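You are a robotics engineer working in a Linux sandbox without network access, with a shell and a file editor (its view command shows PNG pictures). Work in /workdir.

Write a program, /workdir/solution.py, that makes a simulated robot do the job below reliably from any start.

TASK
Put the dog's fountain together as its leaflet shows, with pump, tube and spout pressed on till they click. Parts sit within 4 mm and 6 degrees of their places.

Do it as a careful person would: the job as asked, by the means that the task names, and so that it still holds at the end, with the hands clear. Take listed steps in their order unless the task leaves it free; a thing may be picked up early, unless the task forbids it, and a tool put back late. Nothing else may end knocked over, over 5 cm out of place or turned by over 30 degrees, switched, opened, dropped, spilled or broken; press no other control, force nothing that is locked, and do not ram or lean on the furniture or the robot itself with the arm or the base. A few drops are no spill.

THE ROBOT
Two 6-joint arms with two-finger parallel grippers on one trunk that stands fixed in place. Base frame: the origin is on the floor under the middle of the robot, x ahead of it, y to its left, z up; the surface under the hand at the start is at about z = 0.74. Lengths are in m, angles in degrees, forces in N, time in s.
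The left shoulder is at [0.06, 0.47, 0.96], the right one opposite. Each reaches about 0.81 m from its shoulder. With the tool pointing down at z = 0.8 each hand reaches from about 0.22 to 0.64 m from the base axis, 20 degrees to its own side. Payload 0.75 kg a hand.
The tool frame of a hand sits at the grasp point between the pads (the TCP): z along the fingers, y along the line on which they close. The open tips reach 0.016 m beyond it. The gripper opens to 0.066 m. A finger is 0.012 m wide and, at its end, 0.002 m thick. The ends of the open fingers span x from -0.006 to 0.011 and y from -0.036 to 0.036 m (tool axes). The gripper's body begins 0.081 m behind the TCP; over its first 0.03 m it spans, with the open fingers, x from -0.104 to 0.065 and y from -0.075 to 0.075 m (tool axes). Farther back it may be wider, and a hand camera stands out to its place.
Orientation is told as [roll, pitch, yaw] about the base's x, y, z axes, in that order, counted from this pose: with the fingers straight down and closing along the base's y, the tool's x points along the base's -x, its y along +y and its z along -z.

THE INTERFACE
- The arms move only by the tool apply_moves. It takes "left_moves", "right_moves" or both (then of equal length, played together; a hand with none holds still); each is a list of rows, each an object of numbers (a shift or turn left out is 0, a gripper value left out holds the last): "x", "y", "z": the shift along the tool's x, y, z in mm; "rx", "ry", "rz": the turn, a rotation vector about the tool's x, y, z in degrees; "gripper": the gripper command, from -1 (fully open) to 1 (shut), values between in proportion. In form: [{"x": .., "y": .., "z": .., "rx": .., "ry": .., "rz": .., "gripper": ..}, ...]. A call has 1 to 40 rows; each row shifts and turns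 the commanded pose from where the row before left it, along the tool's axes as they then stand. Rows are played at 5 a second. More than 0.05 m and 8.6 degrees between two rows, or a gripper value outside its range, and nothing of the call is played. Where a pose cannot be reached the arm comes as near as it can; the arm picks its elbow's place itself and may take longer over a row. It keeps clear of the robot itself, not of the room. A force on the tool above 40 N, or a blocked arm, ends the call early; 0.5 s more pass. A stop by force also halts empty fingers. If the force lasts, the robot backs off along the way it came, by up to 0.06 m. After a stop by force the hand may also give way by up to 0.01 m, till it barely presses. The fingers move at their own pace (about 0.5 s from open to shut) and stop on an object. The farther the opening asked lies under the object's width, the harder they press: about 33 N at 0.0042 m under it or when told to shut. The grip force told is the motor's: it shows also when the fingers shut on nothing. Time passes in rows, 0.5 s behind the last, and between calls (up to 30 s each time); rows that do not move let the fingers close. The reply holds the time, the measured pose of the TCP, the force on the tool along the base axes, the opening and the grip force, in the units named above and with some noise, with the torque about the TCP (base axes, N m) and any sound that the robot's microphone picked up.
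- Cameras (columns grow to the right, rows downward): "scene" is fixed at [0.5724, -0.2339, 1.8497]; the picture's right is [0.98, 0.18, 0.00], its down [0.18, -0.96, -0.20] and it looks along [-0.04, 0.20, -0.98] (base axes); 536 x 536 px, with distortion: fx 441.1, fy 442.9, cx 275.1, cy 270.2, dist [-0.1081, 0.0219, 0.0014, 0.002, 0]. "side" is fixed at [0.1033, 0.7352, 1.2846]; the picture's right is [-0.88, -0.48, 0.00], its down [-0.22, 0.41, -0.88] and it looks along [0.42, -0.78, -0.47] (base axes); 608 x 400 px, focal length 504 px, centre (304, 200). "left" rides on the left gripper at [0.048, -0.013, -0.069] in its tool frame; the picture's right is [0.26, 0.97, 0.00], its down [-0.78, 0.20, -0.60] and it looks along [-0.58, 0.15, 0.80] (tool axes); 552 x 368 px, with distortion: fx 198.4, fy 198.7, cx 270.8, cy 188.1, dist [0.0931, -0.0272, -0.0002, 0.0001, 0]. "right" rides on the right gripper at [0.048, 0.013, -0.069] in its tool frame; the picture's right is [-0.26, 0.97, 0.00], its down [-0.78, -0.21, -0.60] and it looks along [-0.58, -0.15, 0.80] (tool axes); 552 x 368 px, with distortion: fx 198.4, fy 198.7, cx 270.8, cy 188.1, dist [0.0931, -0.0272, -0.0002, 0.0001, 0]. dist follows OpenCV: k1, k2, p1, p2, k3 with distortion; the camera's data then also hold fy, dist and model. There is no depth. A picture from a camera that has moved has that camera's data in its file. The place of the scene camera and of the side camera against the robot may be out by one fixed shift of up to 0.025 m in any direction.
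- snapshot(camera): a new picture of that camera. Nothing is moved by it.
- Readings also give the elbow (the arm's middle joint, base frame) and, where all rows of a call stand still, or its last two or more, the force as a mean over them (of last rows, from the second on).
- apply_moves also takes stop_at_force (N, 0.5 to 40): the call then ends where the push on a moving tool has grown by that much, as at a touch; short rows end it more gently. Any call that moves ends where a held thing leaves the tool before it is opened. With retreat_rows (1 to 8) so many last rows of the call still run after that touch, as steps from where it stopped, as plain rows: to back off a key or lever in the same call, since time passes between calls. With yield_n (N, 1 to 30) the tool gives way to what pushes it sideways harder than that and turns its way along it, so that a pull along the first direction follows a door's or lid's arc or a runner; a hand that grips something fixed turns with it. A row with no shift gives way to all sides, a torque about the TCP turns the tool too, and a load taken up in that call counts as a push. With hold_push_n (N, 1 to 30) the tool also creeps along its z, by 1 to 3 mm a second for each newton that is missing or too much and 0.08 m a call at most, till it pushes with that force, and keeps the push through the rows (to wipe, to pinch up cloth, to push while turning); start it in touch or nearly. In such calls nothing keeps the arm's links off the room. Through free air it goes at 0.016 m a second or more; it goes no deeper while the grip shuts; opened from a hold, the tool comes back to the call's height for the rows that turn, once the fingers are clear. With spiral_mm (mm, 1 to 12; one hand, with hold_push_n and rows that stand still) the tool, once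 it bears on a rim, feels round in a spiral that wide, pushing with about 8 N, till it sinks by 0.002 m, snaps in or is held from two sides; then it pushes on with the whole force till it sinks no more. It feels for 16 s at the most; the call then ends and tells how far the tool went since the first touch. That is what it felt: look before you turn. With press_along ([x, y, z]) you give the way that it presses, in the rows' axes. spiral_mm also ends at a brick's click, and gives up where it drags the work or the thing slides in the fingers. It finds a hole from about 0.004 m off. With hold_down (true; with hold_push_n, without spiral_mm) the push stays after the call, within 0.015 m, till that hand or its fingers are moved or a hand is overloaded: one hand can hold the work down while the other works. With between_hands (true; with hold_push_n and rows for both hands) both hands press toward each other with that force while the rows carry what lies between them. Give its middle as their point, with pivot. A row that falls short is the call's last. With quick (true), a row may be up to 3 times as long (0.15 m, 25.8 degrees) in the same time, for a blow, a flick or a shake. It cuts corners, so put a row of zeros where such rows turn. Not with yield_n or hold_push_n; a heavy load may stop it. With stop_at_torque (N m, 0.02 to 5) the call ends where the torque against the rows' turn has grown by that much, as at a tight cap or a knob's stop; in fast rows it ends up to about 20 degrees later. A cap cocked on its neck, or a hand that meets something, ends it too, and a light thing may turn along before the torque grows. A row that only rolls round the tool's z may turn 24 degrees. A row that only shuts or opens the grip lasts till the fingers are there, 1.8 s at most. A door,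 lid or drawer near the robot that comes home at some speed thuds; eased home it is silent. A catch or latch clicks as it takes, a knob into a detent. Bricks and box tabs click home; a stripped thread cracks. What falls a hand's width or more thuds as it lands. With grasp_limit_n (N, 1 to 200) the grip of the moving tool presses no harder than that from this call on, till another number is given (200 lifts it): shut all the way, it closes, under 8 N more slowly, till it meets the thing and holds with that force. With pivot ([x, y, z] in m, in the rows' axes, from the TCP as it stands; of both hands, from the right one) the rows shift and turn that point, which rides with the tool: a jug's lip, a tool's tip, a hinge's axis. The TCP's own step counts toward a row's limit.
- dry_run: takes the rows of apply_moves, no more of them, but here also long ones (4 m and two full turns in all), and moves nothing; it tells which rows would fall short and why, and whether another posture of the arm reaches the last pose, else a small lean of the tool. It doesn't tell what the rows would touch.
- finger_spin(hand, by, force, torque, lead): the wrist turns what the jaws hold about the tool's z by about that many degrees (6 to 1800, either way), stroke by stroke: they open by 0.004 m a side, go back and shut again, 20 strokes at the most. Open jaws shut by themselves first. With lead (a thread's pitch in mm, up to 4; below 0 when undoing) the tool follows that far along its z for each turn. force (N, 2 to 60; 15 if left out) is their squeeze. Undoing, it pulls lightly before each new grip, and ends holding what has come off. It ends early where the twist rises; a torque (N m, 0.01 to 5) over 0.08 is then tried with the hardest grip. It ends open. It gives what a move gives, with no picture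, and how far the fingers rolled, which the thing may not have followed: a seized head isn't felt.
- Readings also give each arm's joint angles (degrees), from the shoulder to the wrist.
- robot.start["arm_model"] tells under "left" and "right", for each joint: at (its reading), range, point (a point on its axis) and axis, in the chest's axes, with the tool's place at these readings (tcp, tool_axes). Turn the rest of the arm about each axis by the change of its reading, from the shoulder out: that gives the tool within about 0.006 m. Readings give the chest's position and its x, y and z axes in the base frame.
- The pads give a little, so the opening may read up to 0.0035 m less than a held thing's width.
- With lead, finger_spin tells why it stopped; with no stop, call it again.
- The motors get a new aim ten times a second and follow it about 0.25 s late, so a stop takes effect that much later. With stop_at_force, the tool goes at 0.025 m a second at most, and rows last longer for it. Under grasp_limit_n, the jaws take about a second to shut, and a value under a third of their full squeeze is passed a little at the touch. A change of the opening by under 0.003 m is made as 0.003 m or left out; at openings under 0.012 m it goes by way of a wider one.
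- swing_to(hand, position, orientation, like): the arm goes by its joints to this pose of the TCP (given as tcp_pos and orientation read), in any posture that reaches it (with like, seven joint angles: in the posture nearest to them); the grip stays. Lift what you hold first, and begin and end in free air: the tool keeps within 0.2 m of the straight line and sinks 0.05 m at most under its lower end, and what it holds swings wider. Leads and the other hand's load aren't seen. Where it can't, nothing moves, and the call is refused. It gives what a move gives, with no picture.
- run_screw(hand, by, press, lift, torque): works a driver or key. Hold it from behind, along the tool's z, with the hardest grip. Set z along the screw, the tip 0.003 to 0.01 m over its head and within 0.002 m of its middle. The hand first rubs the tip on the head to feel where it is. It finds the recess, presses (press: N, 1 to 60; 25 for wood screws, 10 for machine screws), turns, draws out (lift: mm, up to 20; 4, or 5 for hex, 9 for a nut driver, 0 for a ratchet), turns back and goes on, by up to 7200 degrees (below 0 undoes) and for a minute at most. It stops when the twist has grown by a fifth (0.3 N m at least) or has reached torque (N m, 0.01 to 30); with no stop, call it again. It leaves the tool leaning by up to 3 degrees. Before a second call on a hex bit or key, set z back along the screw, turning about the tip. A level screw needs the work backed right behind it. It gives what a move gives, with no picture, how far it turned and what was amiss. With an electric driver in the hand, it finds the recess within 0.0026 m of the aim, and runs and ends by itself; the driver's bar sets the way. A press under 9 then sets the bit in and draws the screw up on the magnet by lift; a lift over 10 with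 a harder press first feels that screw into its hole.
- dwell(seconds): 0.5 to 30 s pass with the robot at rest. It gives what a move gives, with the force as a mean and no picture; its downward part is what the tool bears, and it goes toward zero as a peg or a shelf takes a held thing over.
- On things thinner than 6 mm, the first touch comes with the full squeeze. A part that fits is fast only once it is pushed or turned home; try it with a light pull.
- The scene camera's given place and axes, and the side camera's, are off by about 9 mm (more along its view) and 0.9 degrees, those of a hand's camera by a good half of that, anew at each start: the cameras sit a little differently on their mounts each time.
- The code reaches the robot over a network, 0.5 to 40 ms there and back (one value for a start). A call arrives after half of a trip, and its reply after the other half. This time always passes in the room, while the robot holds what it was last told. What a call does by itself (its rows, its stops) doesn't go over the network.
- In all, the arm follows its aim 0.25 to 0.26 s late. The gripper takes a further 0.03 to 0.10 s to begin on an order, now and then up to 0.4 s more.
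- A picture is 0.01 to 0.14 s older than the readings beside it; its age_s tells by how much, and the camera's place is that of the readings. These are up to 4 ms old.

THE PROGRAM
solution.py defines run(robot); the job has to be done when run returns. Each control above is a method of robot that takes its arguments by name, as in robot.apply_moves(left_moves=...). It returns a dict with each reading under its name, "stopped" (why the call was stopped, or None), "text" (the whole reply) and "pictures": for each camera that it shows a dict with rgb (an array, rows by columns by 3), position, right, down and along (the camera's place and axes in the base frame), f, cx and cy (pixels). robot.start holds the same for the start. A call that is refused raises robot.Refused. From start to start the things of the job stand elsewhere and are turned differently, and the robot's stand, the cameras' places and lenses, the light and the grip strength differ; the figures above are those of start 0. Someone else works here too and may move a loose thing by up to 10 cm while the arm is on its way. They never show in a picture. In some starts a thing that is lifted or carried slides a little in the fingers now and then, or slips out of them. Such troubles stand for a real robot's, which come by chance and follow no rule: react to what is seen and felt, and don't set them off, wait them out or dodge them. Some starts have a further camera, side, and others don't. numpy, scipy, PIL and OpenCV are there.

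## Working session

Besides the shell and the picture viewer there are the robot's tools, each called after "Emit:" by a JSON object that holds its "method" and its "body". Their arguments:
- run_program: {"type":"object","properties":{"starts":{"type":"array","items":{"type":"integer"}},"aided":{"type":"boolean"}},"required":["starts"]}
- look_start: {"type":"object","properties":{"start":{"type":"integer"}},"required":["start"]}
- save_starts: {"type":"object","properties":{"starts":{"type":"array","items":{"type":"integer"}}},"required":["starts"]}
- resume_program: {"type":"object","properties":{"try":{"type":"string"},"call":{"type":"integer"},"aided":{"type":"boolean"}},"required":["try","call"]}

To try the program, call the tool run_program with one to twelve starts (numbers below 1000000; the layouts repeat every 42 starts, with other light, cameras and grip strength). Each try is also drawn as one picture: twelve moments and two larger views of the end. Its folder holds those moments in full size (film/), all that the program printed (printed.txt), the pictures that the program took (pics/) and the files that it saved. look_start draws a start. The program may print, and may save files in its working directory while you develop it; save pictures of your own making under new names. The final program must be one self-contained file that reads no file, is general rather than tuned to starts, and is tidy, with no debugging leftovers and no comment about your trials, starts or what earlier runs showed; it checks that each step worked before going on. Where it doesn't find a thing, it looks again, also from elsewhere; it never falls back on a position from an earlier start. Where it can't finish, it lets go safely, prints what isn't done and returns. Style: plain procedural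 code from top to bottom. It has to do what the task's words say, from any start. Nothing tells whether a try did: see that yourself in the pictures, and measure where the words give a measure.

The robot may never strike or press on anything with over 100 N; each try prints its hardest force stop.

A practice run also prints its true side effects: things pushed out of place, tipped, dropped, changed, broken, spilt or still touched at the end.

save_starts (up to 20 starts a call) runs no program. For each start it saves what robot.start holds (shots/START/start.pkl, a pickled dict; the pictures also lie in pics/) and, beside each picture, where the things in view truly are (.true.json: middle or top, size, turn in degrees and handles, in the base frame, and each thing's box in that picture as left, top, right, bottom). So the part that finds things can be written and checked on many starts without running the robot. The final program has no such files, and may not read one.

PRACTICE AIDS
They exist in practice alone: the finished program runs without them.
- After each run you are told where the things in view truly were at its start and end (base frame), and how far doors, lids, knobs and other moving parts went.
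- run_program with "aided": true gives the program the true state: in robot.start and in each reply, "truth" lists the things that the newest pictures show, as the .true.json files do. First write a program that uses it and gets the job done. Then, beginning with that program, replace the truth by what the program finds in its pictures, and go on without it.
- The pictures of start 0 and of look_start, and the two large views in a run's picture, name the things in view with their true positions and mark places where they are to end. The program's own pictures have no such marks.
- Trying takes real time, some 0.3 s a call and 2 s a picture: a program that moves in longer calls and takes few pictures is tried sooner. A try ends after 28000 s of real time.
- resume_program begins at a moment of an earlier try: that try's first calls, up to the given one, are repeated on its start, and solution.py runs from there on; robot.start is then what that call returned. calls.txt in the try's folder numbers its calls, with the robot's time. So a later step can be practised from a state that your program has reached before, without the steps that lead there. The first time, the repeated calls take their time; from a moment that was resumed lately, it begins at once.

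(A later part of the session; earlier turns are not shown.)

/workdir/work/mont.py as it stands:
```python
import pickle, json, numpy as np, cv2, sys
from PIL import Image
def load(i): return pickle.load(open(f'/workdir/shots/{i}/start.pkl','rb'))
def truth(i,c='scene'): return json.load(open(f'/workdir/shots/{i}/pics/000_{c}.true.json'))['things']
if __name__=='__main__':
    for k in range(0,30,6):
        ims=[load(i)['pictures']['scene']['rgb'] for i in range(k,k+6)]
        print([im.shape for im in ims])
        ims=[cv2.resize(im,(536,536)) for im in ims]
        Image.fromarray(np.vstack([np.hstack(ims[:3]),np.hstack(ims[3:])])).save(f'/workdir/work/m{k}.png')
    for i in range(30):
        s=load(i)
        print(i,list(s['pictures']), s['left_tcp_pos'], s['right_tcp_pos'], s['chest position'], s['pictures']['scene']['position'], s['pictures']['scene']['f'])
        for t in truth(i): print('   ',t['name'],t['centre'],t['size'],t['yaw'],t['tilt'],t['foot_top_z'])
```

View /workdir/work/m0.png

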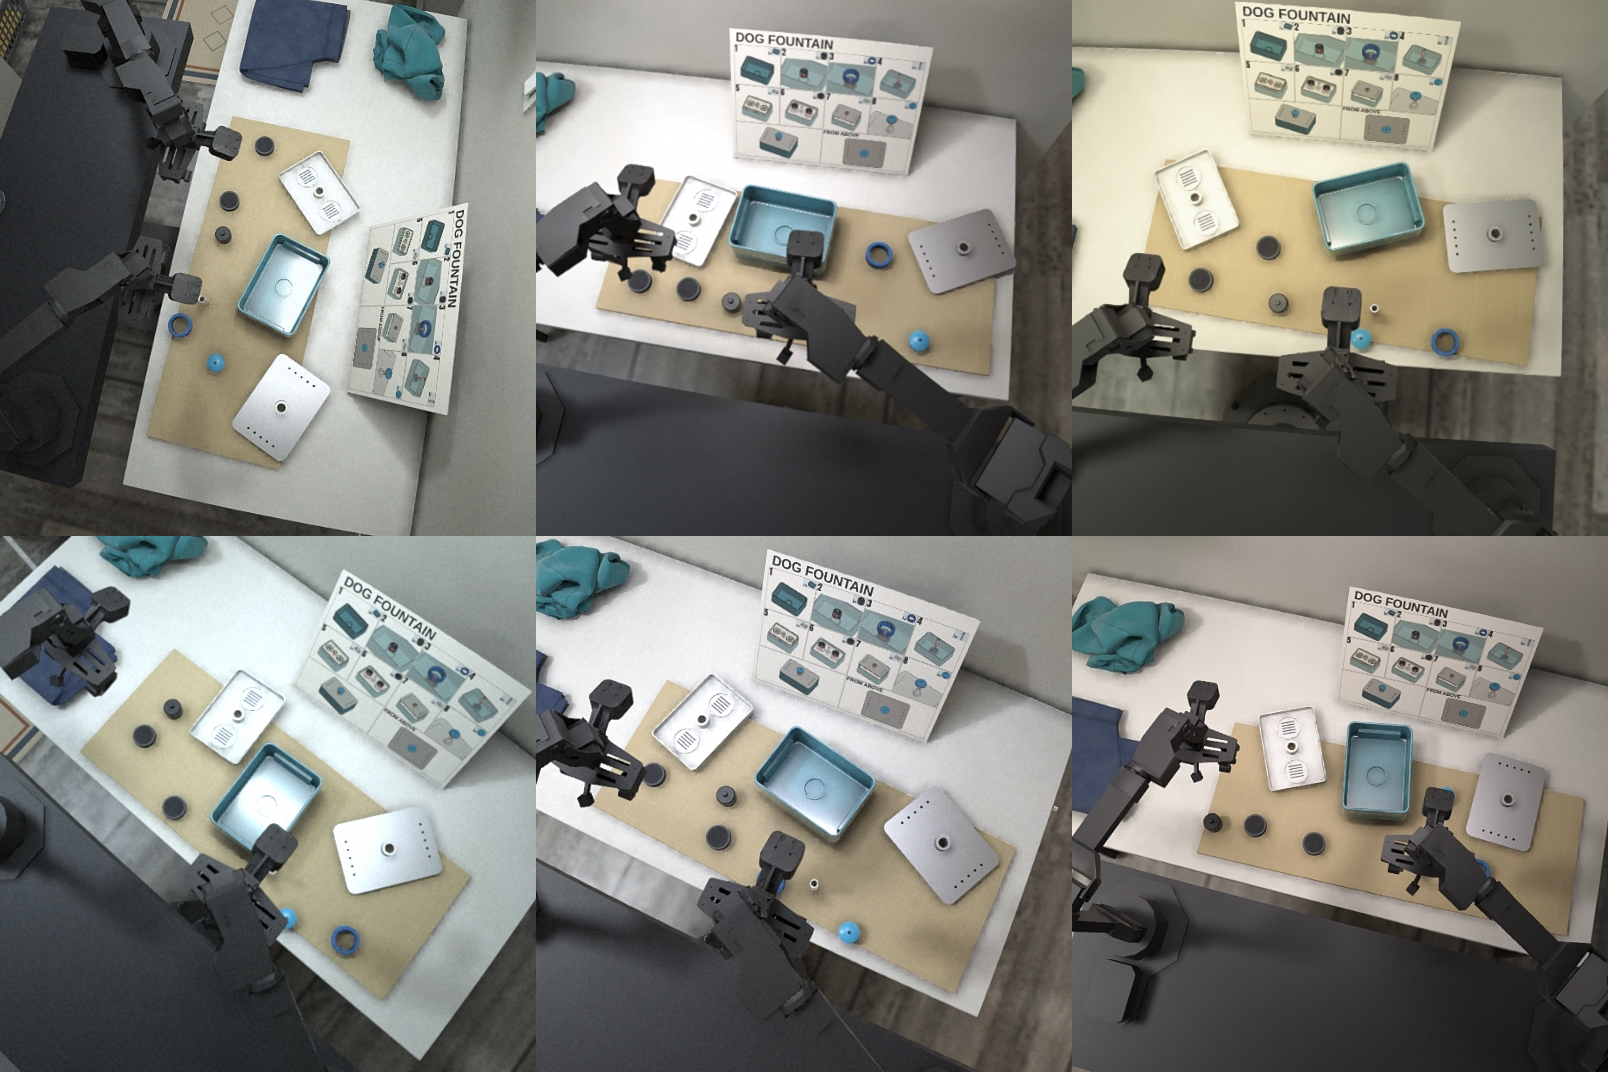

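```bash
cd /workdir; cat > work/t.py <<'EOF'
import sys; sys.path.insert(0,'work')
from mont import *
ims=[]
for i in range(30):
    s=load(i)
    print(i,list(s['pictures']), s['pictures']['scene']['position'], s['pictures']['scene']['f'], s['pictures']['side']['position'] if 'side' in s['pictures'] else None, s['pictures']['left']['f'], s['pictures']['left']['rgb'].shape)
for i in range(30):
    T=truth(i)
    d={}
    for t in T: d.setdefault(t['name'],[]).append(t)
    print(i,' '.join(f"{n.split()[-1][:5]}:({t['centre'][0]:.2f},{t['centre'][1]:.2f},{t['yaw']:.0f}{',T%d'%t['tilt'] if t['tilt'] else ''})" for n in d for t in d[n]))
sz=set()
for i in range(30):
    for t in truth(i): sz.add((t['name'],tuple(t['size']),tuple(t['foot_top_z'])))
for x in sorted(sz): print(x)
im=load(2)['pictures']['scene']['rgb'][0:160,150:400]
Image.fromarray(cv2.resize(im,None,fx=5,fy=5,interpolation=cv2.INTER_CUBIC)).save('work/a.png')
EOF
python3 work/t.py
```

```text
0 ['scene', 'right', 'left', 'side'] [ 0.5724 -0.2339  1.8497] 441.1 [0.1033 0.7352 1.2846] 198.4 (368, 552, 3)
1 ['scene', 'right', 'left', 'side'] [ 0.1297 -0.1182  1.83  ] 510.4 [0.0126 0.7331 1.1781] 198.4 (368, 552, 3)
2 ['scene', 'right', 'left', 'side'] [ 0.3495 -0.1726  1.8594] 504.6 [0.1942 0.6875 1.1773] 198.4 (368, 552, 3)
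3 ['scene', 'right', 'left', 'side'] [ 0.3105 -0.0421  1.8316] 489.5 [ 0.2072 -0.7377  1.2838] 198.4 (368, 552, 3)
4 ['scene', 'right', 'left', 'side'] [ 0.3019 -0.13    1.8311] 514.7 [0.2916 0.8399 1.1476] 198.4 (368, 552, 3)
5 ['scene', 'right', 'left', 'side'] [0.0844 0.0162 2.1573] 609.9 [ 0.1638 -0.7991  1.1614] 198.4 (368, 552, 3)
6 ['scene', 'right', 'left', 'side'] [ 0.4646 -0.1725  1.8369] 456.6 [ 0.153  -1.1164  1.1163] 198.4 (368, 552, 3)
7 ['scene', 'right', 'left', 'side'] [ 0.737  -0.3301  2.1487] 618.8 [ 0.2135 -0.9991  1.0985] 198.4 (368, 552, 3)
8 ['scene', 'right', 'left', 'side'] [ 0.5048 -0.2184  1.8204] 450.4 [ 0.1112 -1.1685  1.2685] 198.4 (368, 552, 3)
9 ['scene', 'right', 'left', 'side'] [0.6323 0.09   1.7671] 514.2 [0.0374 1.0818 1.2483] 198.4 (368, 552, 3)
10 ['scene', 'right', 'left', 'side'] [0.5076 0.2054 1.8446] 634.3 [0.1519 0.8508 1.1896] 198.4 (368, 552, 3)
11 ['scene', 'right', 'left', 'side'] [0.0573 0.131  1.8127] 562.2 [0.1003 0.8689 1.2802] 198.4 (368, 552, 3)
12 ['scene', 'right', 'left', 'side'] [ 0.2685 -0.0222  1.844 ] 548.3 [0.0536 0.7897 1.172 ] 198.4 (368, 552, 3)
13 ['scene', 'right', 'left', 'side'] [ 5.992e-01 -7.000e-04  1.880e+00] 489.0 [0.2425 0.8747 1.2448] 198.4 (368, 552, 3)
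14 ['scene', 'right', 'left', 'side'] [ 0.0377 -0.1339  1.7916] 579.9 [0.0662 1.0355 1.2678] 198.4 (368, 552, 3)
15 ['scene', 'right', 'left', 'side'] [ 0.0814 -0.0646  1.7747] 483.9 [0.2891 0.8969 1.2361] 198.4 (368, 552, 3)
16 ['scene', 'right', 'left', 'side'] [0.0624 0.1161 1.7735] 587.9 [-0.1072  1.4383  1.5415] 198.4 (368, 552, 3)
17 ['scene', 'right', 'left', 'side'] [ 0.4503 -0.2776  1.8458] 490.0 [0.2699 0.7705 1.2221] 198.4 (368, 552, 3)
18 ['scene', 'right', 'left', 'side'] [ 0.2105 -0.0623  1.8422] 538.7 [ 0.1973 -0.8928  1.0795] 198.4 (368, 552, 3)
19 ['scene', 'right', 'left', 'side'] [0.1979 0.066  1.8545] 476.5 [0.1364 0.8068 1.3191] 198.4 (368, 552, 3)
20 ['scene', 'right', 'left', 'side'] [ 0.2962 -0.2747  1.8387] 483.8 [0.0421 0.8419 1.2369] 198.4 (368, 552, 3)
21 ['scene', 'right', 'left', 'side'] [0.2785 0.0431 1.8757] 513.1 [0.1182 0.7976 1.2424] 198.4 (368, 552, 3)
22 ['scene', 'right', 'left', 'side'] [0.2661 0.0898 1.8502] 510.1 [ 0.1832 -0.9736  1.2872] 198.4 (368, 552, 3)
23 ['scene', 'right', 'left', 'side'] [ 0.616  -0.0387  1.7982] 497.3 [0.0528 1.1884 1.1944] 198.4 (368, 552, 3)
24 ['scene', 'right', 'left', 'side'] [ 0.6905 -0.1012  1.8328] 463.8 [0.1185 0.772  1.2735] 198.4 (368, 552, 3)
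25 ['scene', 'right', 'left', 'side'] [0.2396 0.0685 1.864 ] 551.6 [0.1229 0.8367 1.1344] 198.4 (368, 552, 3)
26 ['scene', 'right', 'left', 'side'] [ 0.4809 -0.1641  1.8475] 492.1 [0.0632 0.7507 1.2408] 198.4 (368, 552, 3)
27 ['scene', 'right', 'left', 'side'] [ 0.6888 -0.274   1.7536] 440.4 [ 0.1671 -0.8529  1.1402] 198.4 (368, 552, 3)
28 ['scene', 'right', 'left', 'side'] [ 0.2847 -0.0488  1.8503] 528.8 [ 0.13   -0.7855  1.2824] 198.4 (368, 552, 3)
29 ['scene', 'right', 'left', 'side'] [ 0.1526 -0.1603  1.7568] 488.8 [0.0711 1.0389 1.4181] 198.4 (368, 552, 3)
0 basin:(0.56,-0.06,-107) ring:(0.33,-0.20,147) tray:(0.61,0.20,133) filte:(0.44,0.31,-114) filte:(0.38,0.14,-155) plate:(0.61,-0.34,-114) pump:(0.39,0.04,-92) tube:(0.38,-0.13,-92) cap:(0.43,-0.27,14) board:(0.48,-0.05,-92)
1 basin:(0.55,0.02,-94) ring:(0.54,-0.19,159) tray:(0.56,0.23,-13) filte:(0.39,0.32,-143) filte:(0.39,0.21,16) plate:(0.58,-0.37,-62) pump:(0.38,0.11,-132) tube:(0.38,-0.11,-91) cap:(0.36,-0.30,141) board:(0.48,-0.02,-91)
2 basin:(0.64,-0.20,109) ring:(0.37,-0.39,24) tray:(0.64,0.17,29) filte:(0.55,0.00,-64) filte:(0.46,0.14,141) plate:(0.61,-0.48,99) pump:(0.43,-0.03,149) tube:(0.43,-0.23,-95) cap:(0.37,-0.21,-107) board:(0.54,-0.15,-95)
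3 basin:(0.47,0.09,-176) ring:(0.36,-0.22,164) tray:(0.59,0.27,-175) filte:(0.41,0.41,-120) filte:(0.34,0.24,-88) plate:(0.57,-0.17,143) pump:(0.50,0.40,-150) tube:(0.37,-0.01,-89) cap:(0.31,-0.10,52) board:(0.47,0.07,-89) short:(0.46,0.74,-89) short:(0.45,0.74,-91)
4 basin:(0.56,-0.01,78) ring:(0.34,-0.01,-55) tray:(0.60,0.28,163) filte:(0.44,0.32,97) filte:(0.38,0.13,-6) plate:(0.56,-0.30,-117) pump:(0.46,0.15,-68) tube:(0.37,-0.10,-93) cap:(0.31,-0.20,55) board:(0.47,-0.01,-93)
5 basin:(0.53,0.06,10) ring:(0.36,-0.21,69) tray:(0.55,0.27,-155) filte:(0.35,0.30,-112) filte:(0.34,0.16,-122) plate:(0.55,-0.25,177) pump:(0.33,0.40,-76) tube:(0.33,-0.09,-89) cap:(0.52,-0.10,155) board:(0.43,-0.01,-89)
6 basin:(0.60,-0.22,-171) ring:(0.41,-0.56,131) tray:(0.57,0.00,-153) filte:(0.36,0.05,-53) filte:(0.34,-0.06,-44) plate:(0.57,-0.53,108) pump:(0.34,-0.18,115) tube:(0.37,-0.36,-89) cap:(0.33,-0.31,180) board:(0.47,-0.28,-89)
7 basin:(0.51,-0.18,84) ring:(0.32,-0.01,-96,T20) tray:(0.58,0.21,-94) filte:(0.41,0.27,-28) filte:(0.42,0.03,-36) plate:(0.53,-0.45,89) pump:(0.38,0.11,21) tube:(0.38,-0.22,-94) cap:(0.37,-0.12,-98) board:(0.48,-0.14,-94)
8 basin:(0.55,-0.01,-10) ring:(0.38,0.07,28) tray:(0.57,0.33,76) filte:(0.36,0.35,-128) filte:(0.43,0.20,71) plate:(0.53,-0.32,89) pump:(0.43,0.34,1) tube:(0.38,-0.10,-89) cap:(0.39,-0.17,136) board:(0.48,-0.01,-89)
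9 basin:(0.59,-0.07,-146) ring:(0.36,-0.11,3) tray:(0.58,0.20,151) filte:(0.37,0.30,-40) filte:(0.38,0.09,176) plate:(0.54,-0.29,-178) pump:(0.39,0.03,-70) tube:(0.37,-0.16,-89) cap:(0.35,-0.21,76) board:(0.47,-0.07,-89)
10 basin:(0.52,-0.01,-9) ring:(0.34,-0.03,73) tray:(0.51,0.25,142) filte:(0.29,0.34,-35) filte:(0.33,0.24,-96) plate:(0.55,-0.31,60) pump:(0.30,0.15,107) tube:(0.32,-0.12,-90) cap:(0.38,-0.30,-16) board:(0.42,-0.04,-90)
11 basin:(0.50,0.03,-14) ring:(0.29,0.04,-114) tray:(0.50,0.28,-173) filte:(0.34,0.41,-171) filte:(0.30,0.29,13) plate:(0.52,-0.24,-15) pump:(0.34,0.14,150) tube:(0.32,-0.05,-91) cap:(0.33,-0.21,20) board:(0.42,0.04,-91)
12 basin:(0.59,-0.04,-165) ring:(0.39,-0.01,-88) tray:(0.60,0.24,-44) filte:(0.41,0.33,-12) filte:(0.36,0.17,-125) plate:(0.61,-0.27,75) pump:(0.35,0.09,74) tube:(0.39,-0.10,-88) cap:(0.42,-0.23,-70) board:(0.49,-0.01,-88)
13 basin:(0.60,0.05,-161) ring:(0.53,-0.10,-46) tray:(0.60,0.30,47) filte:(0.40,0.31,149) filte:(0.38,0.17,-149) plate:(0.59,-0.31,-63) pump:(0.37,0.10,-90) tube:(0.37,-0.07,-90) cap:(0.34,-0.15,-84) board:(0.47,0.01,-90)
14 basin:(0.52,-0.11,-114) ring:(0.32,-0.08,51) tray:(0.53,0.15,17) filte:(0.33,0.18,-20) filte:(0.30,0.07,-75) plate:(0.49,-0.40,137) pump:(0.31,-0.01,-90) tube:(0.32,-0.18,-90) cap:(0.27,-0.37,-4) board:(0.41,-0.10,-90)
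15 basin:(0.55,0.11,-104) ring:(0.33,0.04,-103) tray:(0.52,0.33,171) filte:(0.35,0.38,-93) filte:(0.30,0.28,36) plate:(0.53,-0.17,-29) pump:(0.32,0.15,-89) tube:(0.33,-0.02,-89) cap:(0.32,-0.23,80) board:(0.42,0.07,-89)
16 basin:(0.54,0.00,172) ring:(0.27,0.17,0,T20) tray:(0.56,0.30,-5) filte:(0.40,0.36,175) filte:(0.52,0.16,109) plate:(0.53,-0.31,-104) pump:(0.36,0.17,106) tube:(0.33,-0.04,-92) cap:(0.37,-0.18,146) board:(0.44,0.04,-92)
17 basin:(0.56,-0.08,106) ring:(0.29,-0.27,51) tray:(0.55,0.19,43) filte:(0.33,0.25,-111) filte:(0.38,0.14,-53) plate:(0.54,-0.40,-159) pump:(0.36,0.01,-179) tube:(0.33,-0.20,-90) cap:(0.27,-0.39,-50) board:(0.42,-0.11,-90)
18 basin:(0.53,-0.02,-84) ring:(0.34,-0.07,25) tray:(0.56,0.28,142) filte:(0.35,0.34,-106) filte:(0.36,0.15,-175) plate:(0.59,-0.31,10) pump:(0.41,0.23,-5) tube:(0.39,-0.15,-88) cap:(0.35,-0.35,116) board:(0.49,-0.06,-88)
19 basin:(0.53,-0.06,86) ring:(0.33,-0.04,-49) tray:(0.56,0.32,-159) filte:(0.35,0.30,-148) filte:(0.36,0.15,26) plate:(0.54,-0.32,151) pump:(0.59,0.15,71) tube:(0.36,-0.11,-92) cap:(0.36,0.04,-22) board:(0.47,-0.03,-92)
20 basin:(0.58,0.08,15) ring:(0.35,0.03,-101) tray:(0.57,0.37,-87) filte:(0.42,0.36,92) filte:(0.40,0.25,138) plate:(0.60,-0.32,-166) pump:(0.42,0.15,-13) tube:(0.41,-0.07,-93) cap:(0.34,-0.27,120) board:(0.51,0.01,-93)
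21 basin:(0.59,-0.08,-69) ring:(0.34,-0.08,-137) tray:(0.56,0.30,-99) filte:(0.60,0.15,-84) filte:(0.50,0.11,-67) plate:(0.58,-0.38,-25) pump:(0.42,0.05,122) tube:(0.39,-0.15,-93) cap:(0.34,-0.25,-174) board:(0.49,-0.07,-93)
22 basin:(0.58,-0.20,-12) ring:(0.39,-0.43,-160) tray:(0.59,0.18,126) filte:(0.43,0.24,62) filte:(0.39,0.10,-151) plate:(0.58,-0.43,144) pump:(0.46,-0.04,35) tube:(0.39,-0.24,-91) cap:(0.31,-0.18,156,T53) board:(0.49,-0.16,-91)
23 basin:(0.61,0.04,-100) ring:(0.36,0.08,-10) tray:(0.58,0.28,20) filte:(0.37,0.41,96) filte:(0.39,0.25,74) plate:(0.49,-0.23,51) pump:(0.36,0.16,-1) tube:(0.36,-0.05,-89) cap:(0.32,-0.21,-45) board:(0.46,0.03,-89)
24 basin:(0.53,0.00,-92) ring:(0.31,-0.14,180) tray:(0.62,0.27,-106) filte:(0.41,0.29,-78) filte:(0.40,0.19,-62) plate:(0.57,-0.32,-41) pump:(0.41,0.11,153) tube:(0.38,-0.08,-92) cap:(0.41,-0.21,-179) board:(0.48,0.00,-92)
25 basin:(0.60,-0.08,172) ring:(0.38,-0.08,-100) tray:(0.57,0.30,-147) filte:(0.38,0.35,-15) filte:(0.52,0.08,-136) plate:(0.58,-0.36,154) pump:(0.41,0.11,-82) tube:(0.38,-0.14,-88) cap:(0.35,-0.33,-178) board:(0.47,-0.05,-88)
26 basin:(0.55,-0.05,1) ring:(0.39,0.03,75) tray:(0.57,0.27,-27) filte:(0.39,0.32,-68) filte:(0.49,0.12,-95) plate:(0.59,-0.29,-43) pump:(0.41,0.11,-34) tube:(0.38,-0.12,-90) cap:(0.35,-0.18,-59) board:(0.48,-0.03,-90)
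27 basin:(0.59,-0.10,5) ring:(0.42,-0.27,152) tray:(0.61,0.12,12) filte:(0.58,0.29,56) filte:(0.42,0.17,68) plate:(0.57,-0.33,-93) pump:(0.46,0.31,-176) tube:(0.40,-0.15,-93) cap:(0.38,-0.36,-115) board:(0.51,-0.07,-93)
28 basin:(0.56,-0.02,-3) ring:(0.34,-0.28,35) tray:(0.57,0.30,96) filte:(0.38,0.32,-14) filte:(0.36,0.14,163) plate:(0.59,-0.27,16) pump:(0.40,0.06,-40) tube:(0.38,-0.13,-90) cap:(0.40,-0.19,54) board:(0.48,-0.05,-90)
29 basin:(0.53,-0.06,-166) ring:(0.31,-0.04,-93) tray:(0.55,0.21,-141) filte:(0.37,0.28,-94) filte:(0.37,0.18,-94) plate:(0.53,-0.28,-169) pump:(0.36,0.09,-115) tube:(0.35,-0.11,-94) cap:(0.31,-0.18,47) board:(0.45,-0.03,-94)
('beige work board', (0.86, 0.33, 0.018), (0.74, 0.758))
('carbon filter', (0.052, 0.052, 0.015), (0.75, 0.765))
('drinking plate', (0.212, 0.152, 0.025), (0.75, 0.775))
('filter tray', (0.196, 0.136, 0.024), (0.75, 0.774))
('foam ring', (0.058, 0.055, 0.022), (0.74, 0.78))
('foam ring', (0.058, 0.055, 0.022), (0.74, 0.781))
('foam ring', (0.058, 0.055, 0.022), (0.75, 0.772))
('folded blue shorts', (0.317, 0.278, 0.016), (0.756, 0.772))
('folded grey shorts', (0.317, 0.278, 0.016), (0.737, 0.758))
('fountain basin', (0.21, 0.15, 0.075), (0.75, 0.825))
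('riser tube', (0.016, 0.016, 0.076), (0.75, 0.826))
('spout cap', (0.042, 0.042, 0.027), (0.728, 0.788))
('spout cap', (0.042, 0.042, 0.027), (0.75, 0.777))
('water pump', (0.04, 0.04, 0.04), (0.75, 0.79))
```

View /workdir/work/a.png

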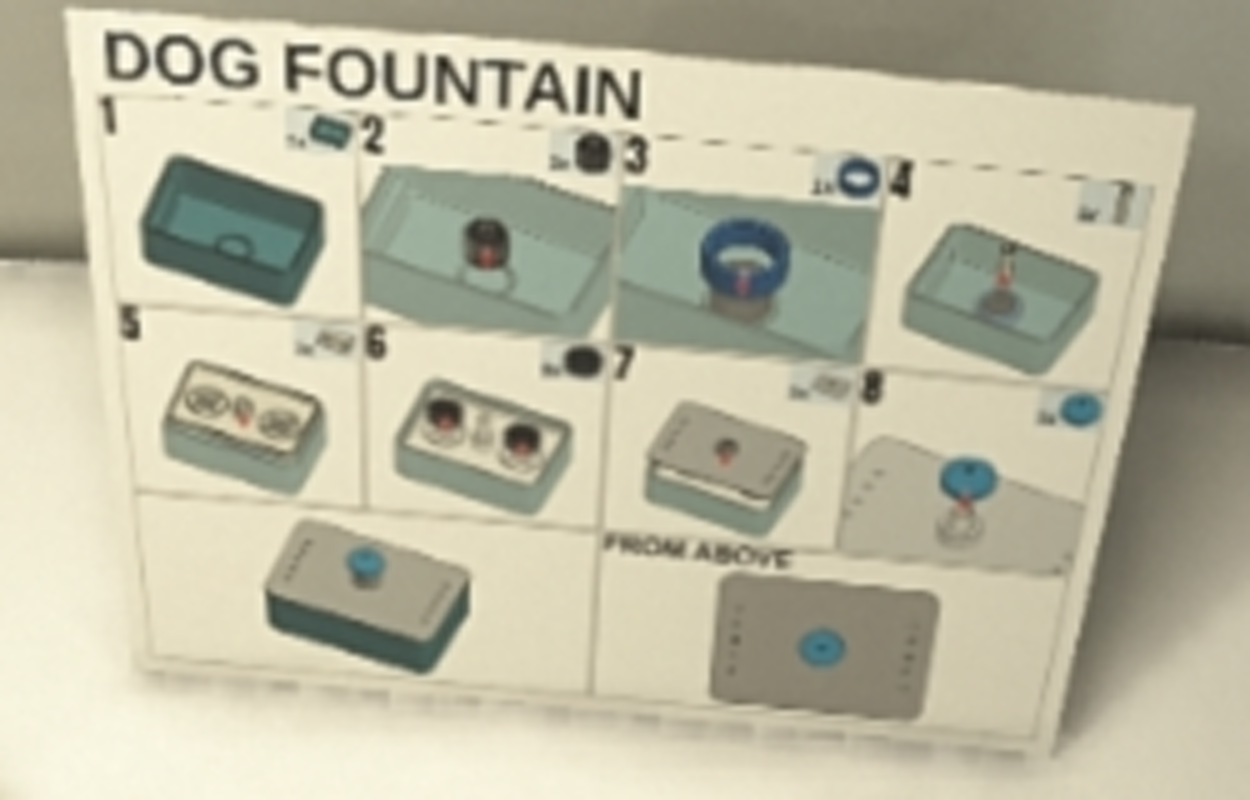

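View /workdir/work/m6.png

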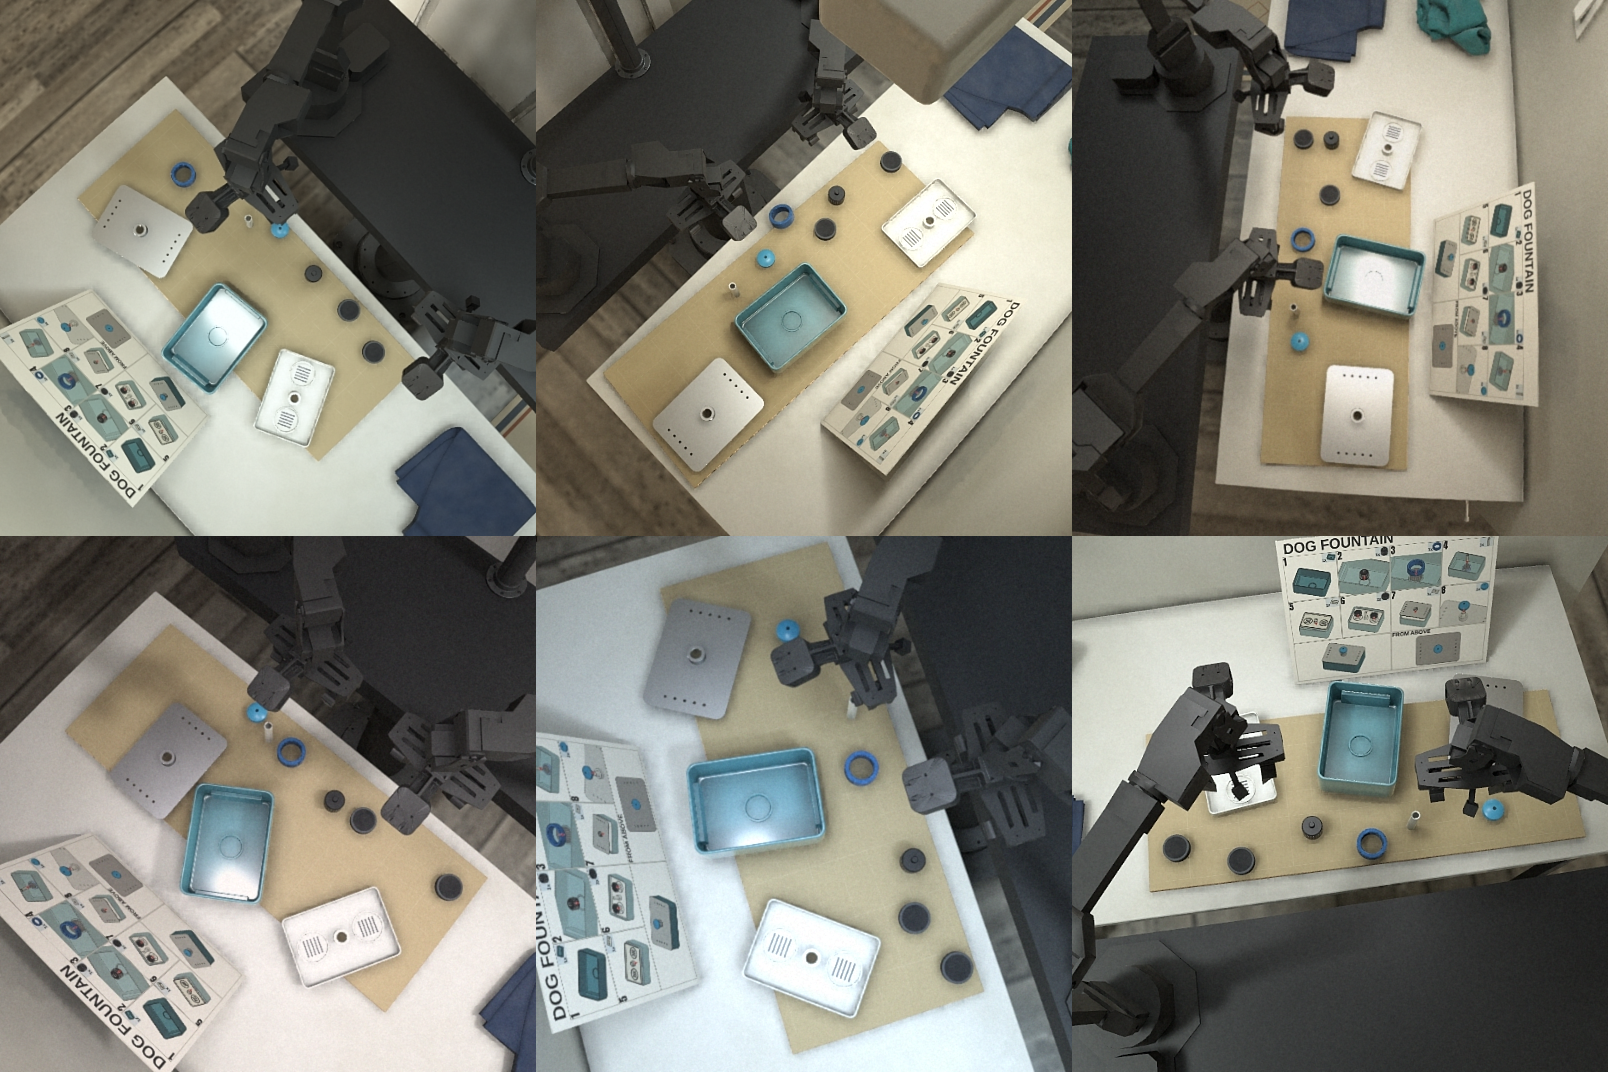

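```bash
cd /workdir; cat > work/t.py <<'EOF'
import sys; sys.path.insert(0,'work')
from mont import *
rows=[]
for i in (7,16,22):
    s=load(i)
    r=[]
    for c in ('left','right','side'):
        im=s['pictures'][c]['rgb']; r.append(cv2.resize(im,(552,368)))
    rows.append(np.hstack(r))
    for t in truth(i):
        if t['tilt'] or 'board' in t['name']: print(i,t)
Image.fromarray(np.vstack(rows)).save('work/a.png')
EOF
python3 work/t.py
```

```text
7 {'name': 'foam ring', 'centre': [0.321, -0.015, 0.76], 'size': [0.058, 0.055, 0.022], 'yaw': -96.0, 'tilt': 20, 'foot_top_z': [0.74, 0.78], 'box': [233, 204, 259, 229]}
7 {'name': 'beige work board', 'centre': [0.483, -0.142, 0.749], 'size': [0.86, 0.33, 0.018], 'yaw': -94.0, 'tilt': 0, 'foot_top_z': [0.74, 0.758], 'box': [67, 141, 438, 488]}
16 {'name': 'foam ring', 'centre': [0.271, 0.168, 0.76], 'size': [0.058, 0.055, 0.022], 'yaw': 0.0, 'tilt': 20, 'foot_top_z': [0.74, 0.781], 'box': [209, 363, 243, 398]}
16 {'name': 'beige work board', 'centre': [0.436, 0.045, 0.749], 'size': [0.86, 0.33, 0.018], 'yaw': -92.0, 'tilt': 0, 'foot_top_z': [0.74, 0.758], 'box': [42, 186, 522, 415]}
22 {'name': 'spout cap', 'centre': [0.313, -0.18, 0.758], 'size': [0.042, 0.042, 0.027], 'yaw': 156.0, 'tilt': 53, 'foot_top_z': [0.728, 0.788], 'box': [360, 298, 378, 317]}
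22 {'name': 'beige work board', 'centre': [0.495, -0.158, 0.749], 'size': [0.86, 0.33, 0.018], 'yaw': -91.0, 'tilt': 0, 'foot_top_z': [0.74, 0.758], 'box': [109, 102, 502, 420]}
```

View /workdir/work/a.png

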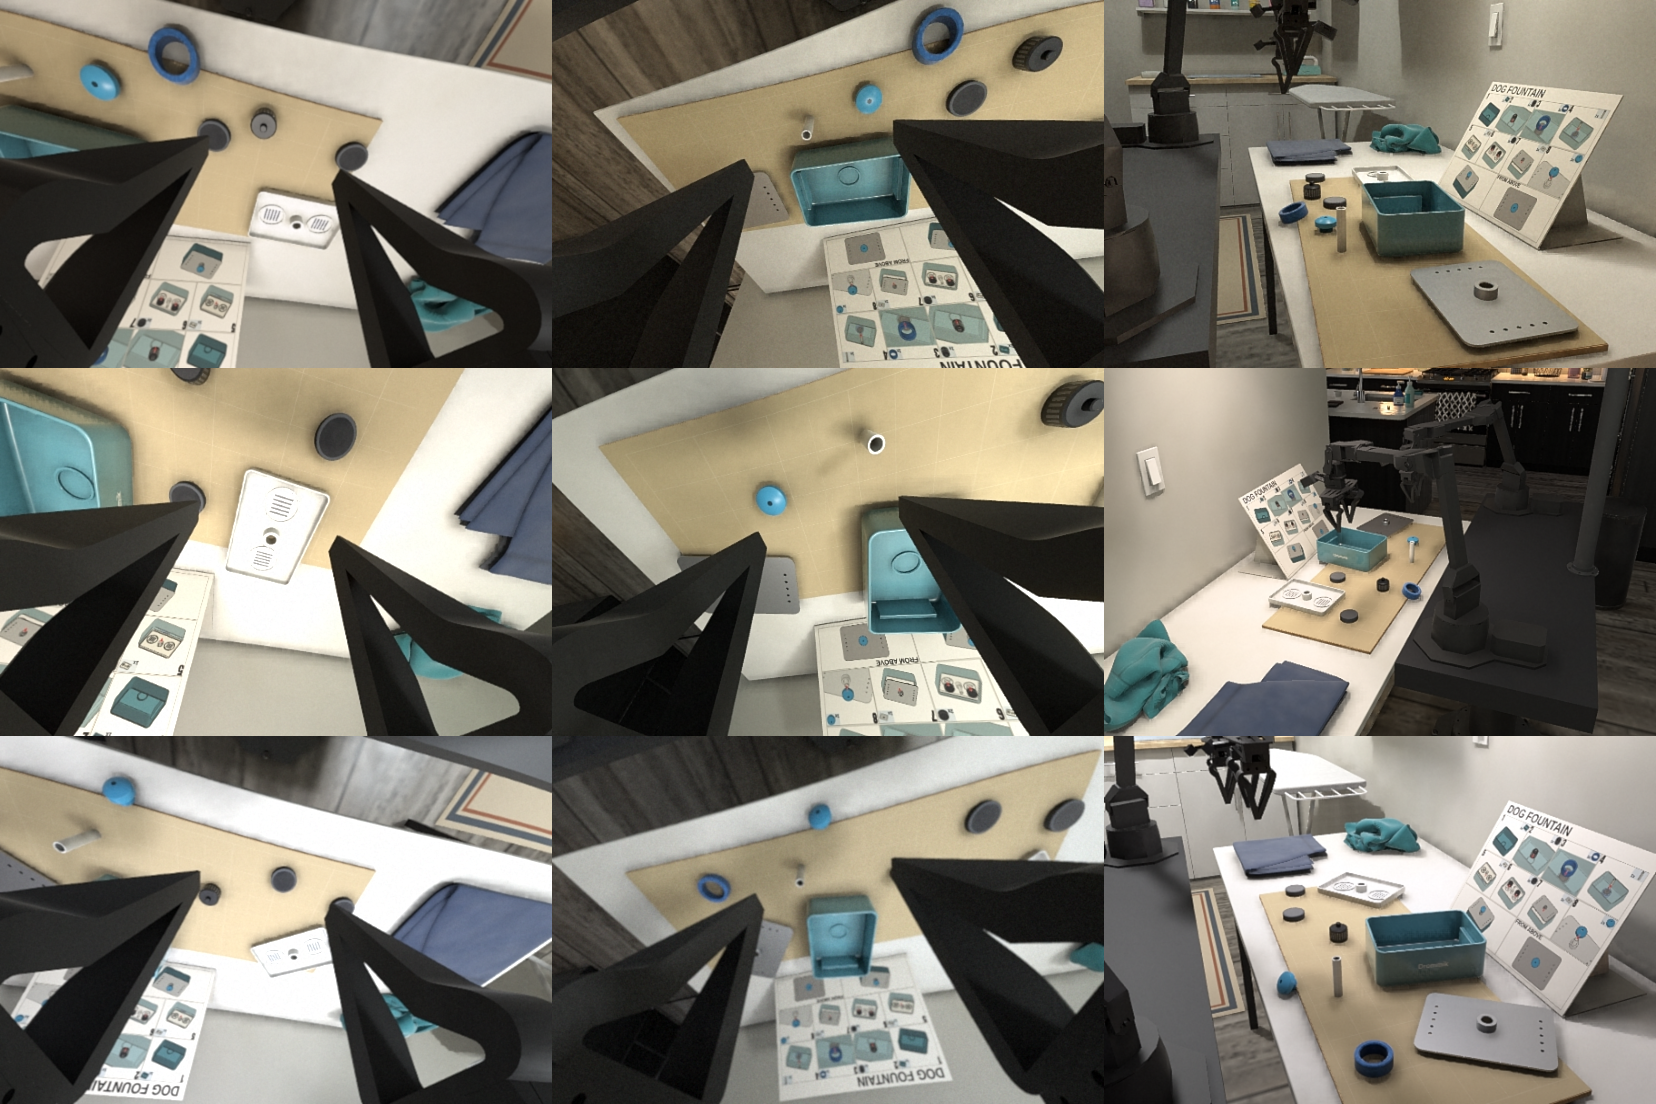

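Emit:
{"method": "look_start", "body": {"start": 22}}

```text
time_s: 0.0
left_tcp_pos: [0.2814, 0.0661, 1.0617]
left_orientation: [1.0, 0.6, -0.2]
left_wrist_force: [-0.5, 1.2, -1.2]
left_torque: [0.01, -0.01, 0.01]
left_gripper_width: 0.066
left_grip_force: 0.1
left_joint angles: [61.2, 22.2, 0.0, 59.0, 0.1, 100.0, 61.0]
left_elbow: [0.1411, 0.3219, 1.215]
right_tcp_pos: [0.2963, -0.1937, 1.0883]
right_orientation: [-0.8, 0.6, 0.2]
right_wrist_force: [-0.6, -0.2, -0.1]
right_torque: [-0.05, 0.06, 0.0]
right_gripper_width: 0.066
right_grip_force: 0.0
right_joint angles: [49.5, 1.8, 0.0, 82.5, -0.1, 96.8, 49.3]
right_elbow: [0.1049, -0.4181, 1.2578]
chest position: [-0.0001, 0.0, 0.9601]
chest axes: [[1.0, 0.0, 0.0], [0.0, 1.0, 0.0], [0.0, 0.0, 1.0]]
pictures: runs/003_start22/pics/000_scene.png, runs/003_start22/pics/000_right.png, runs/003_start22/pics/000_left.png, runs/003_start22/pics/000_side.png
```

```bash
cd /workdir; cat > solution.py <<'EOF'
import numpy as np, os, time, pickle
from scipy.spatial.transform import Rotation as Rot
R0=np.diag([-1.,1,-1])
def pose(r,h):
    return np.array(r[h+'_tcp_pos']), Rot.from_euler('xyz',r[h+'_orientation'],degrees=True).as_matrix()@R0
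def show(tag,r,h='right'):
    print(tag,r['time_s'],r[h+'_tcp_pos'],r[h+'_orientation'],r[h+'_wrist_force'],r[h+'_gripper_width'],r['stopped'],list(r['pictures']) if 'pictures' in r else None)
def run(robot):
    print(os.getcwd(), os.listdir('.'), os.path.exists('/workdir/work'), os.cpu_count())
    print([a for a in dir(robot) if not a.startswith('_')])
    r=robot.start
    print(r.keys()); print(r.get('truth'))
    show('start',r)
    t=time.time()
    r=robot.apply_moves(right_moves=[{'z':0}]); show('zero',r); print(r['text']); print(r.keys(), time.time()-t)
    for i in range(3):
        r=robot.apply_moves(right_moves=[{'z':0}]); show('zero',r)
    for i in range(3):
        r=robot.apply_moves(right_moves=[{'z':20}]); show('z20',r)
    for i in range(6):
        r=robot.apply_moves(right_moves=[{'x':-1}]); show('x-1',r)
    for i in range(6):
        r=robot.apply_moves(right_moves=[{'x':1}]); show('x+1',r)
    for i in range(6):
        r=robot.apply_moves(right_moves=[{'y':1}]); show('y+1',r)
    for i in range(6):
        r=robot.apply_moves(right_moves=[{'z':-1}]); show('z-1',r)
    r=robot.dwell(seconds=1); show('dwell',r)
    t=time.time()
    r=robot.snapshot(camera='right'); print(r['text'],r.keys(), time.time()-t)
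    print(robot.dry_run(right_moves=[{'x':-600}]))
    r=robot.apply_moves(right_moves=[{'x':-40}]*5); show('x-200',r)
    r=robot.dwell(seconds=1); show('dwell',r)
    r=robot.apply_moves(right_moves=[{'rz':20}]*3); show('rz',r)
    r=robot.dwell(seconds=1); show('dwell',r)
    r=robot.apply_moves(right_moves=[{'gripper':0}]); show('g0',r)
    r=robot.snapshot(camera='right')
    r=robot.apply_moves(right_moves=[{'gripper':1}]); show('g1',r)
    r=robot.snapshot(camera='right')
    open('test.txt','w').write('hi')
EOF
```

```text
(no output)
```

Emit:
{"method": "run_program", "body": {"starts": [0], "aided": true}}

```text
start 0: the program ran to its end; ended at 31 s after 42 calls; force stops 0; side effects: none; picture: runs/004_start0/film.png
truly, at the start (base frame, m): fountain basin middle [0.563, -0.058, 0.787], turned -107.0 degrees; foam ring middle [0.33, -0.198, 0.761], turned 147.0 degrees; filter tray middle [0.608, 0.203, 0.762], turned 133.0 degrees; carbon filter middle [0.443, 0.308, 0.757], turned -114.0 degrees; carbon filter middle [0.383, 0.138, 0.757], turned -155.0 degrees; drinking plate middle [0.609, -0.341, 0.762], turned -114.0 degrees; water pump middle [0.388, 0.044, 0.77], turned -92.0 degrees; riser tube middle [0.381, -0.131, 0.788], turned -92.0 degrees; spout cap middle [0.435, -0.269, 0.763], turned 14.0 degrees; beige work board middle [0.484, -0.05, 0.749], turned -92.0 degrees
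truly, at the end (base frame, m): fountain basin middle [0.563, -0.058, 0.787], turned -107.0 degrees; foam ring middle [0.33, -0.198, 0.761], turned 147.0 degrees; filter tray middle [0.608, 0.203, 0.762], turned 133.0 degrees; carbon filter middle [0.443, 0.308, 0.757], turned -114.0 degrees; carbon filter middle [0.383, 0.138, 0.757], turned -155.0 degrees; drinking plate middle [0.609, -0.341, 0.762], turned -114.0 degrees; water pump middle [0.388, 0.044, 0.77], turned -92.0 degrees; riser tube middle [0.381, -0.131, 0.788], turned -92.0 degrees; spout cap middle [0.435, -0.269, 0.763], turned 14.0 degrees; beige work board middle [0.484, -0.05, 0.749], turned -92.0 degrees; dog fountain leaflet middle [0.851, -0.067, 0.873], turned -89.0 degrees
.9] 0.0661 None []
dwell 23.8 [0.3208, -0.1445, 0.9496] [-1.1, 1.0, 0.2] [-2.9, -4.4, -2.5] 0.0661 None []
taken dict_keys(['stopped', 'text', 'taken', 'truth', 'pictures']) 0.5717329978942871
{'stopped': None, 'text': 'right hand would fall short: row 1 (row 1: the arm is stretched; short by 0.396 m and 0.0 degrees; no clear posture reaches the last pose from here)', 'right hand would fall short': 'row 1 (row 1: the arm is stretched; short by 0.396 m and 0.0 degrees; no clear posture reaches the last pose from here)', 'truth': [{'name': 'fountain basin', 'centre': [0.563, -0.058, 0.787], 'size': [0.21, 0.15, 0.075], 'yaw': -107.0, 'tilt': 0, 'foot_top_z': [0.75, 0.825]}, {'name': 'foam ring', 'centre': [0.33, -0.198, 0.761], 'size': [0.058, 0.055, 0.022], 'yaw': 147.0, 'tilt': 0, 'foot_top_z': [0.75, 0.772]}, {'name': 'filter tray', 'centre': [0.608, 0.203, 0.762], 'size': [0.196, 0.136, 0.024], 'yaw': 133.0, 'tilt': 0, 'foot_top_z': [0.75, 0.774]}, {'name': 'carbon filter', 'centre': [0.443, 0.308, 0.757], 'size': [0.052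, 0.052, 0.015], 'yaw': -114.0, 'tilt': 0, 'foot_top_z': [0.75, 0.765]}, {'name': 'carbon filter', 'centre': [0.383, 0.138, 0.757], 'size': [0.052, 0.052, 0.015], 'yaw': -155.0, 'tilt': 0, 'foot_top_z': [0.75, 0.765]}, {'name': 'drinking plate', 'centre': [0.609, -0.341, 0.762], 'size': [0.212, 0.152, 0.025], 'yaw': -114.0, 'tilt': 0, 'foot_top_z': [0.75, 0.775]}, {'name': 'water pump', 'centre': [0.388, 0.044, 0.77], 'size': [0.04, 0.04, 0.04], 'yaw': -92.0, 'tilt': 0, 'foot_top_z': [0.75, 0.79]}, {'name': 'riser tube', 'centre': [0.381, -0.131, 0.788], 'size': [0.016, 0.016, 0.076], 'yaw': -92.0, 'tilt': 0, 'foot_top_z': [0.75, 0.826]}, {'name': 'spout cap', 'centre': [0.435, -0.269, 0.763], 'size': [0.042, 0.042, 0.027], 'yaw': 14.0, 'tilt': 0, 'foot_top_z': [0.75, 0.777]}, {'name': 'beige work board', 'centre': [0.484, -0.05, 0.749], 'size': [0.86, 0.33, 0.018], 'yaw': -92.0, 'tilt': 0, 'foot_top_z': [0.74, 0.758]}], 'pictures': {}}
x-200 25.4 [0.5175, -0.1428, 0.9497] [-1.1, 1.7, 0.0] [-14.4, -10.0, -3.9] 0.0661 None []
dwell 26.9 [0.5205, -0.141, 0.9513] [-0.6, 1.1, 0.1] [7.8, 6.0, 2.4] 0.0661 None []
rz 28.0 [0.5217, -0.1402, 0.9514] [-1.0, 0.0, -59.2] [3.6, 1.5, 2.0] 0.0661 None []
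dwell 29.5 [0.5218, -0.1402, 0.9511] [-1.0, -0.1, -59.5] [3.2, 1.4, 2.7] 0.0661 None []
g0 30.4 [0.5219, -0.1401, 0.951] [-1.0, -0.1, -59.5] [1.5, 1.8, 1.4] 0.0329 None []
g1 31.4 [0.522, -0.14, 0.9509] [-1.0, -0.1, -59.5] [-2.5, -2.1, 1.5] 0.0 None []
```

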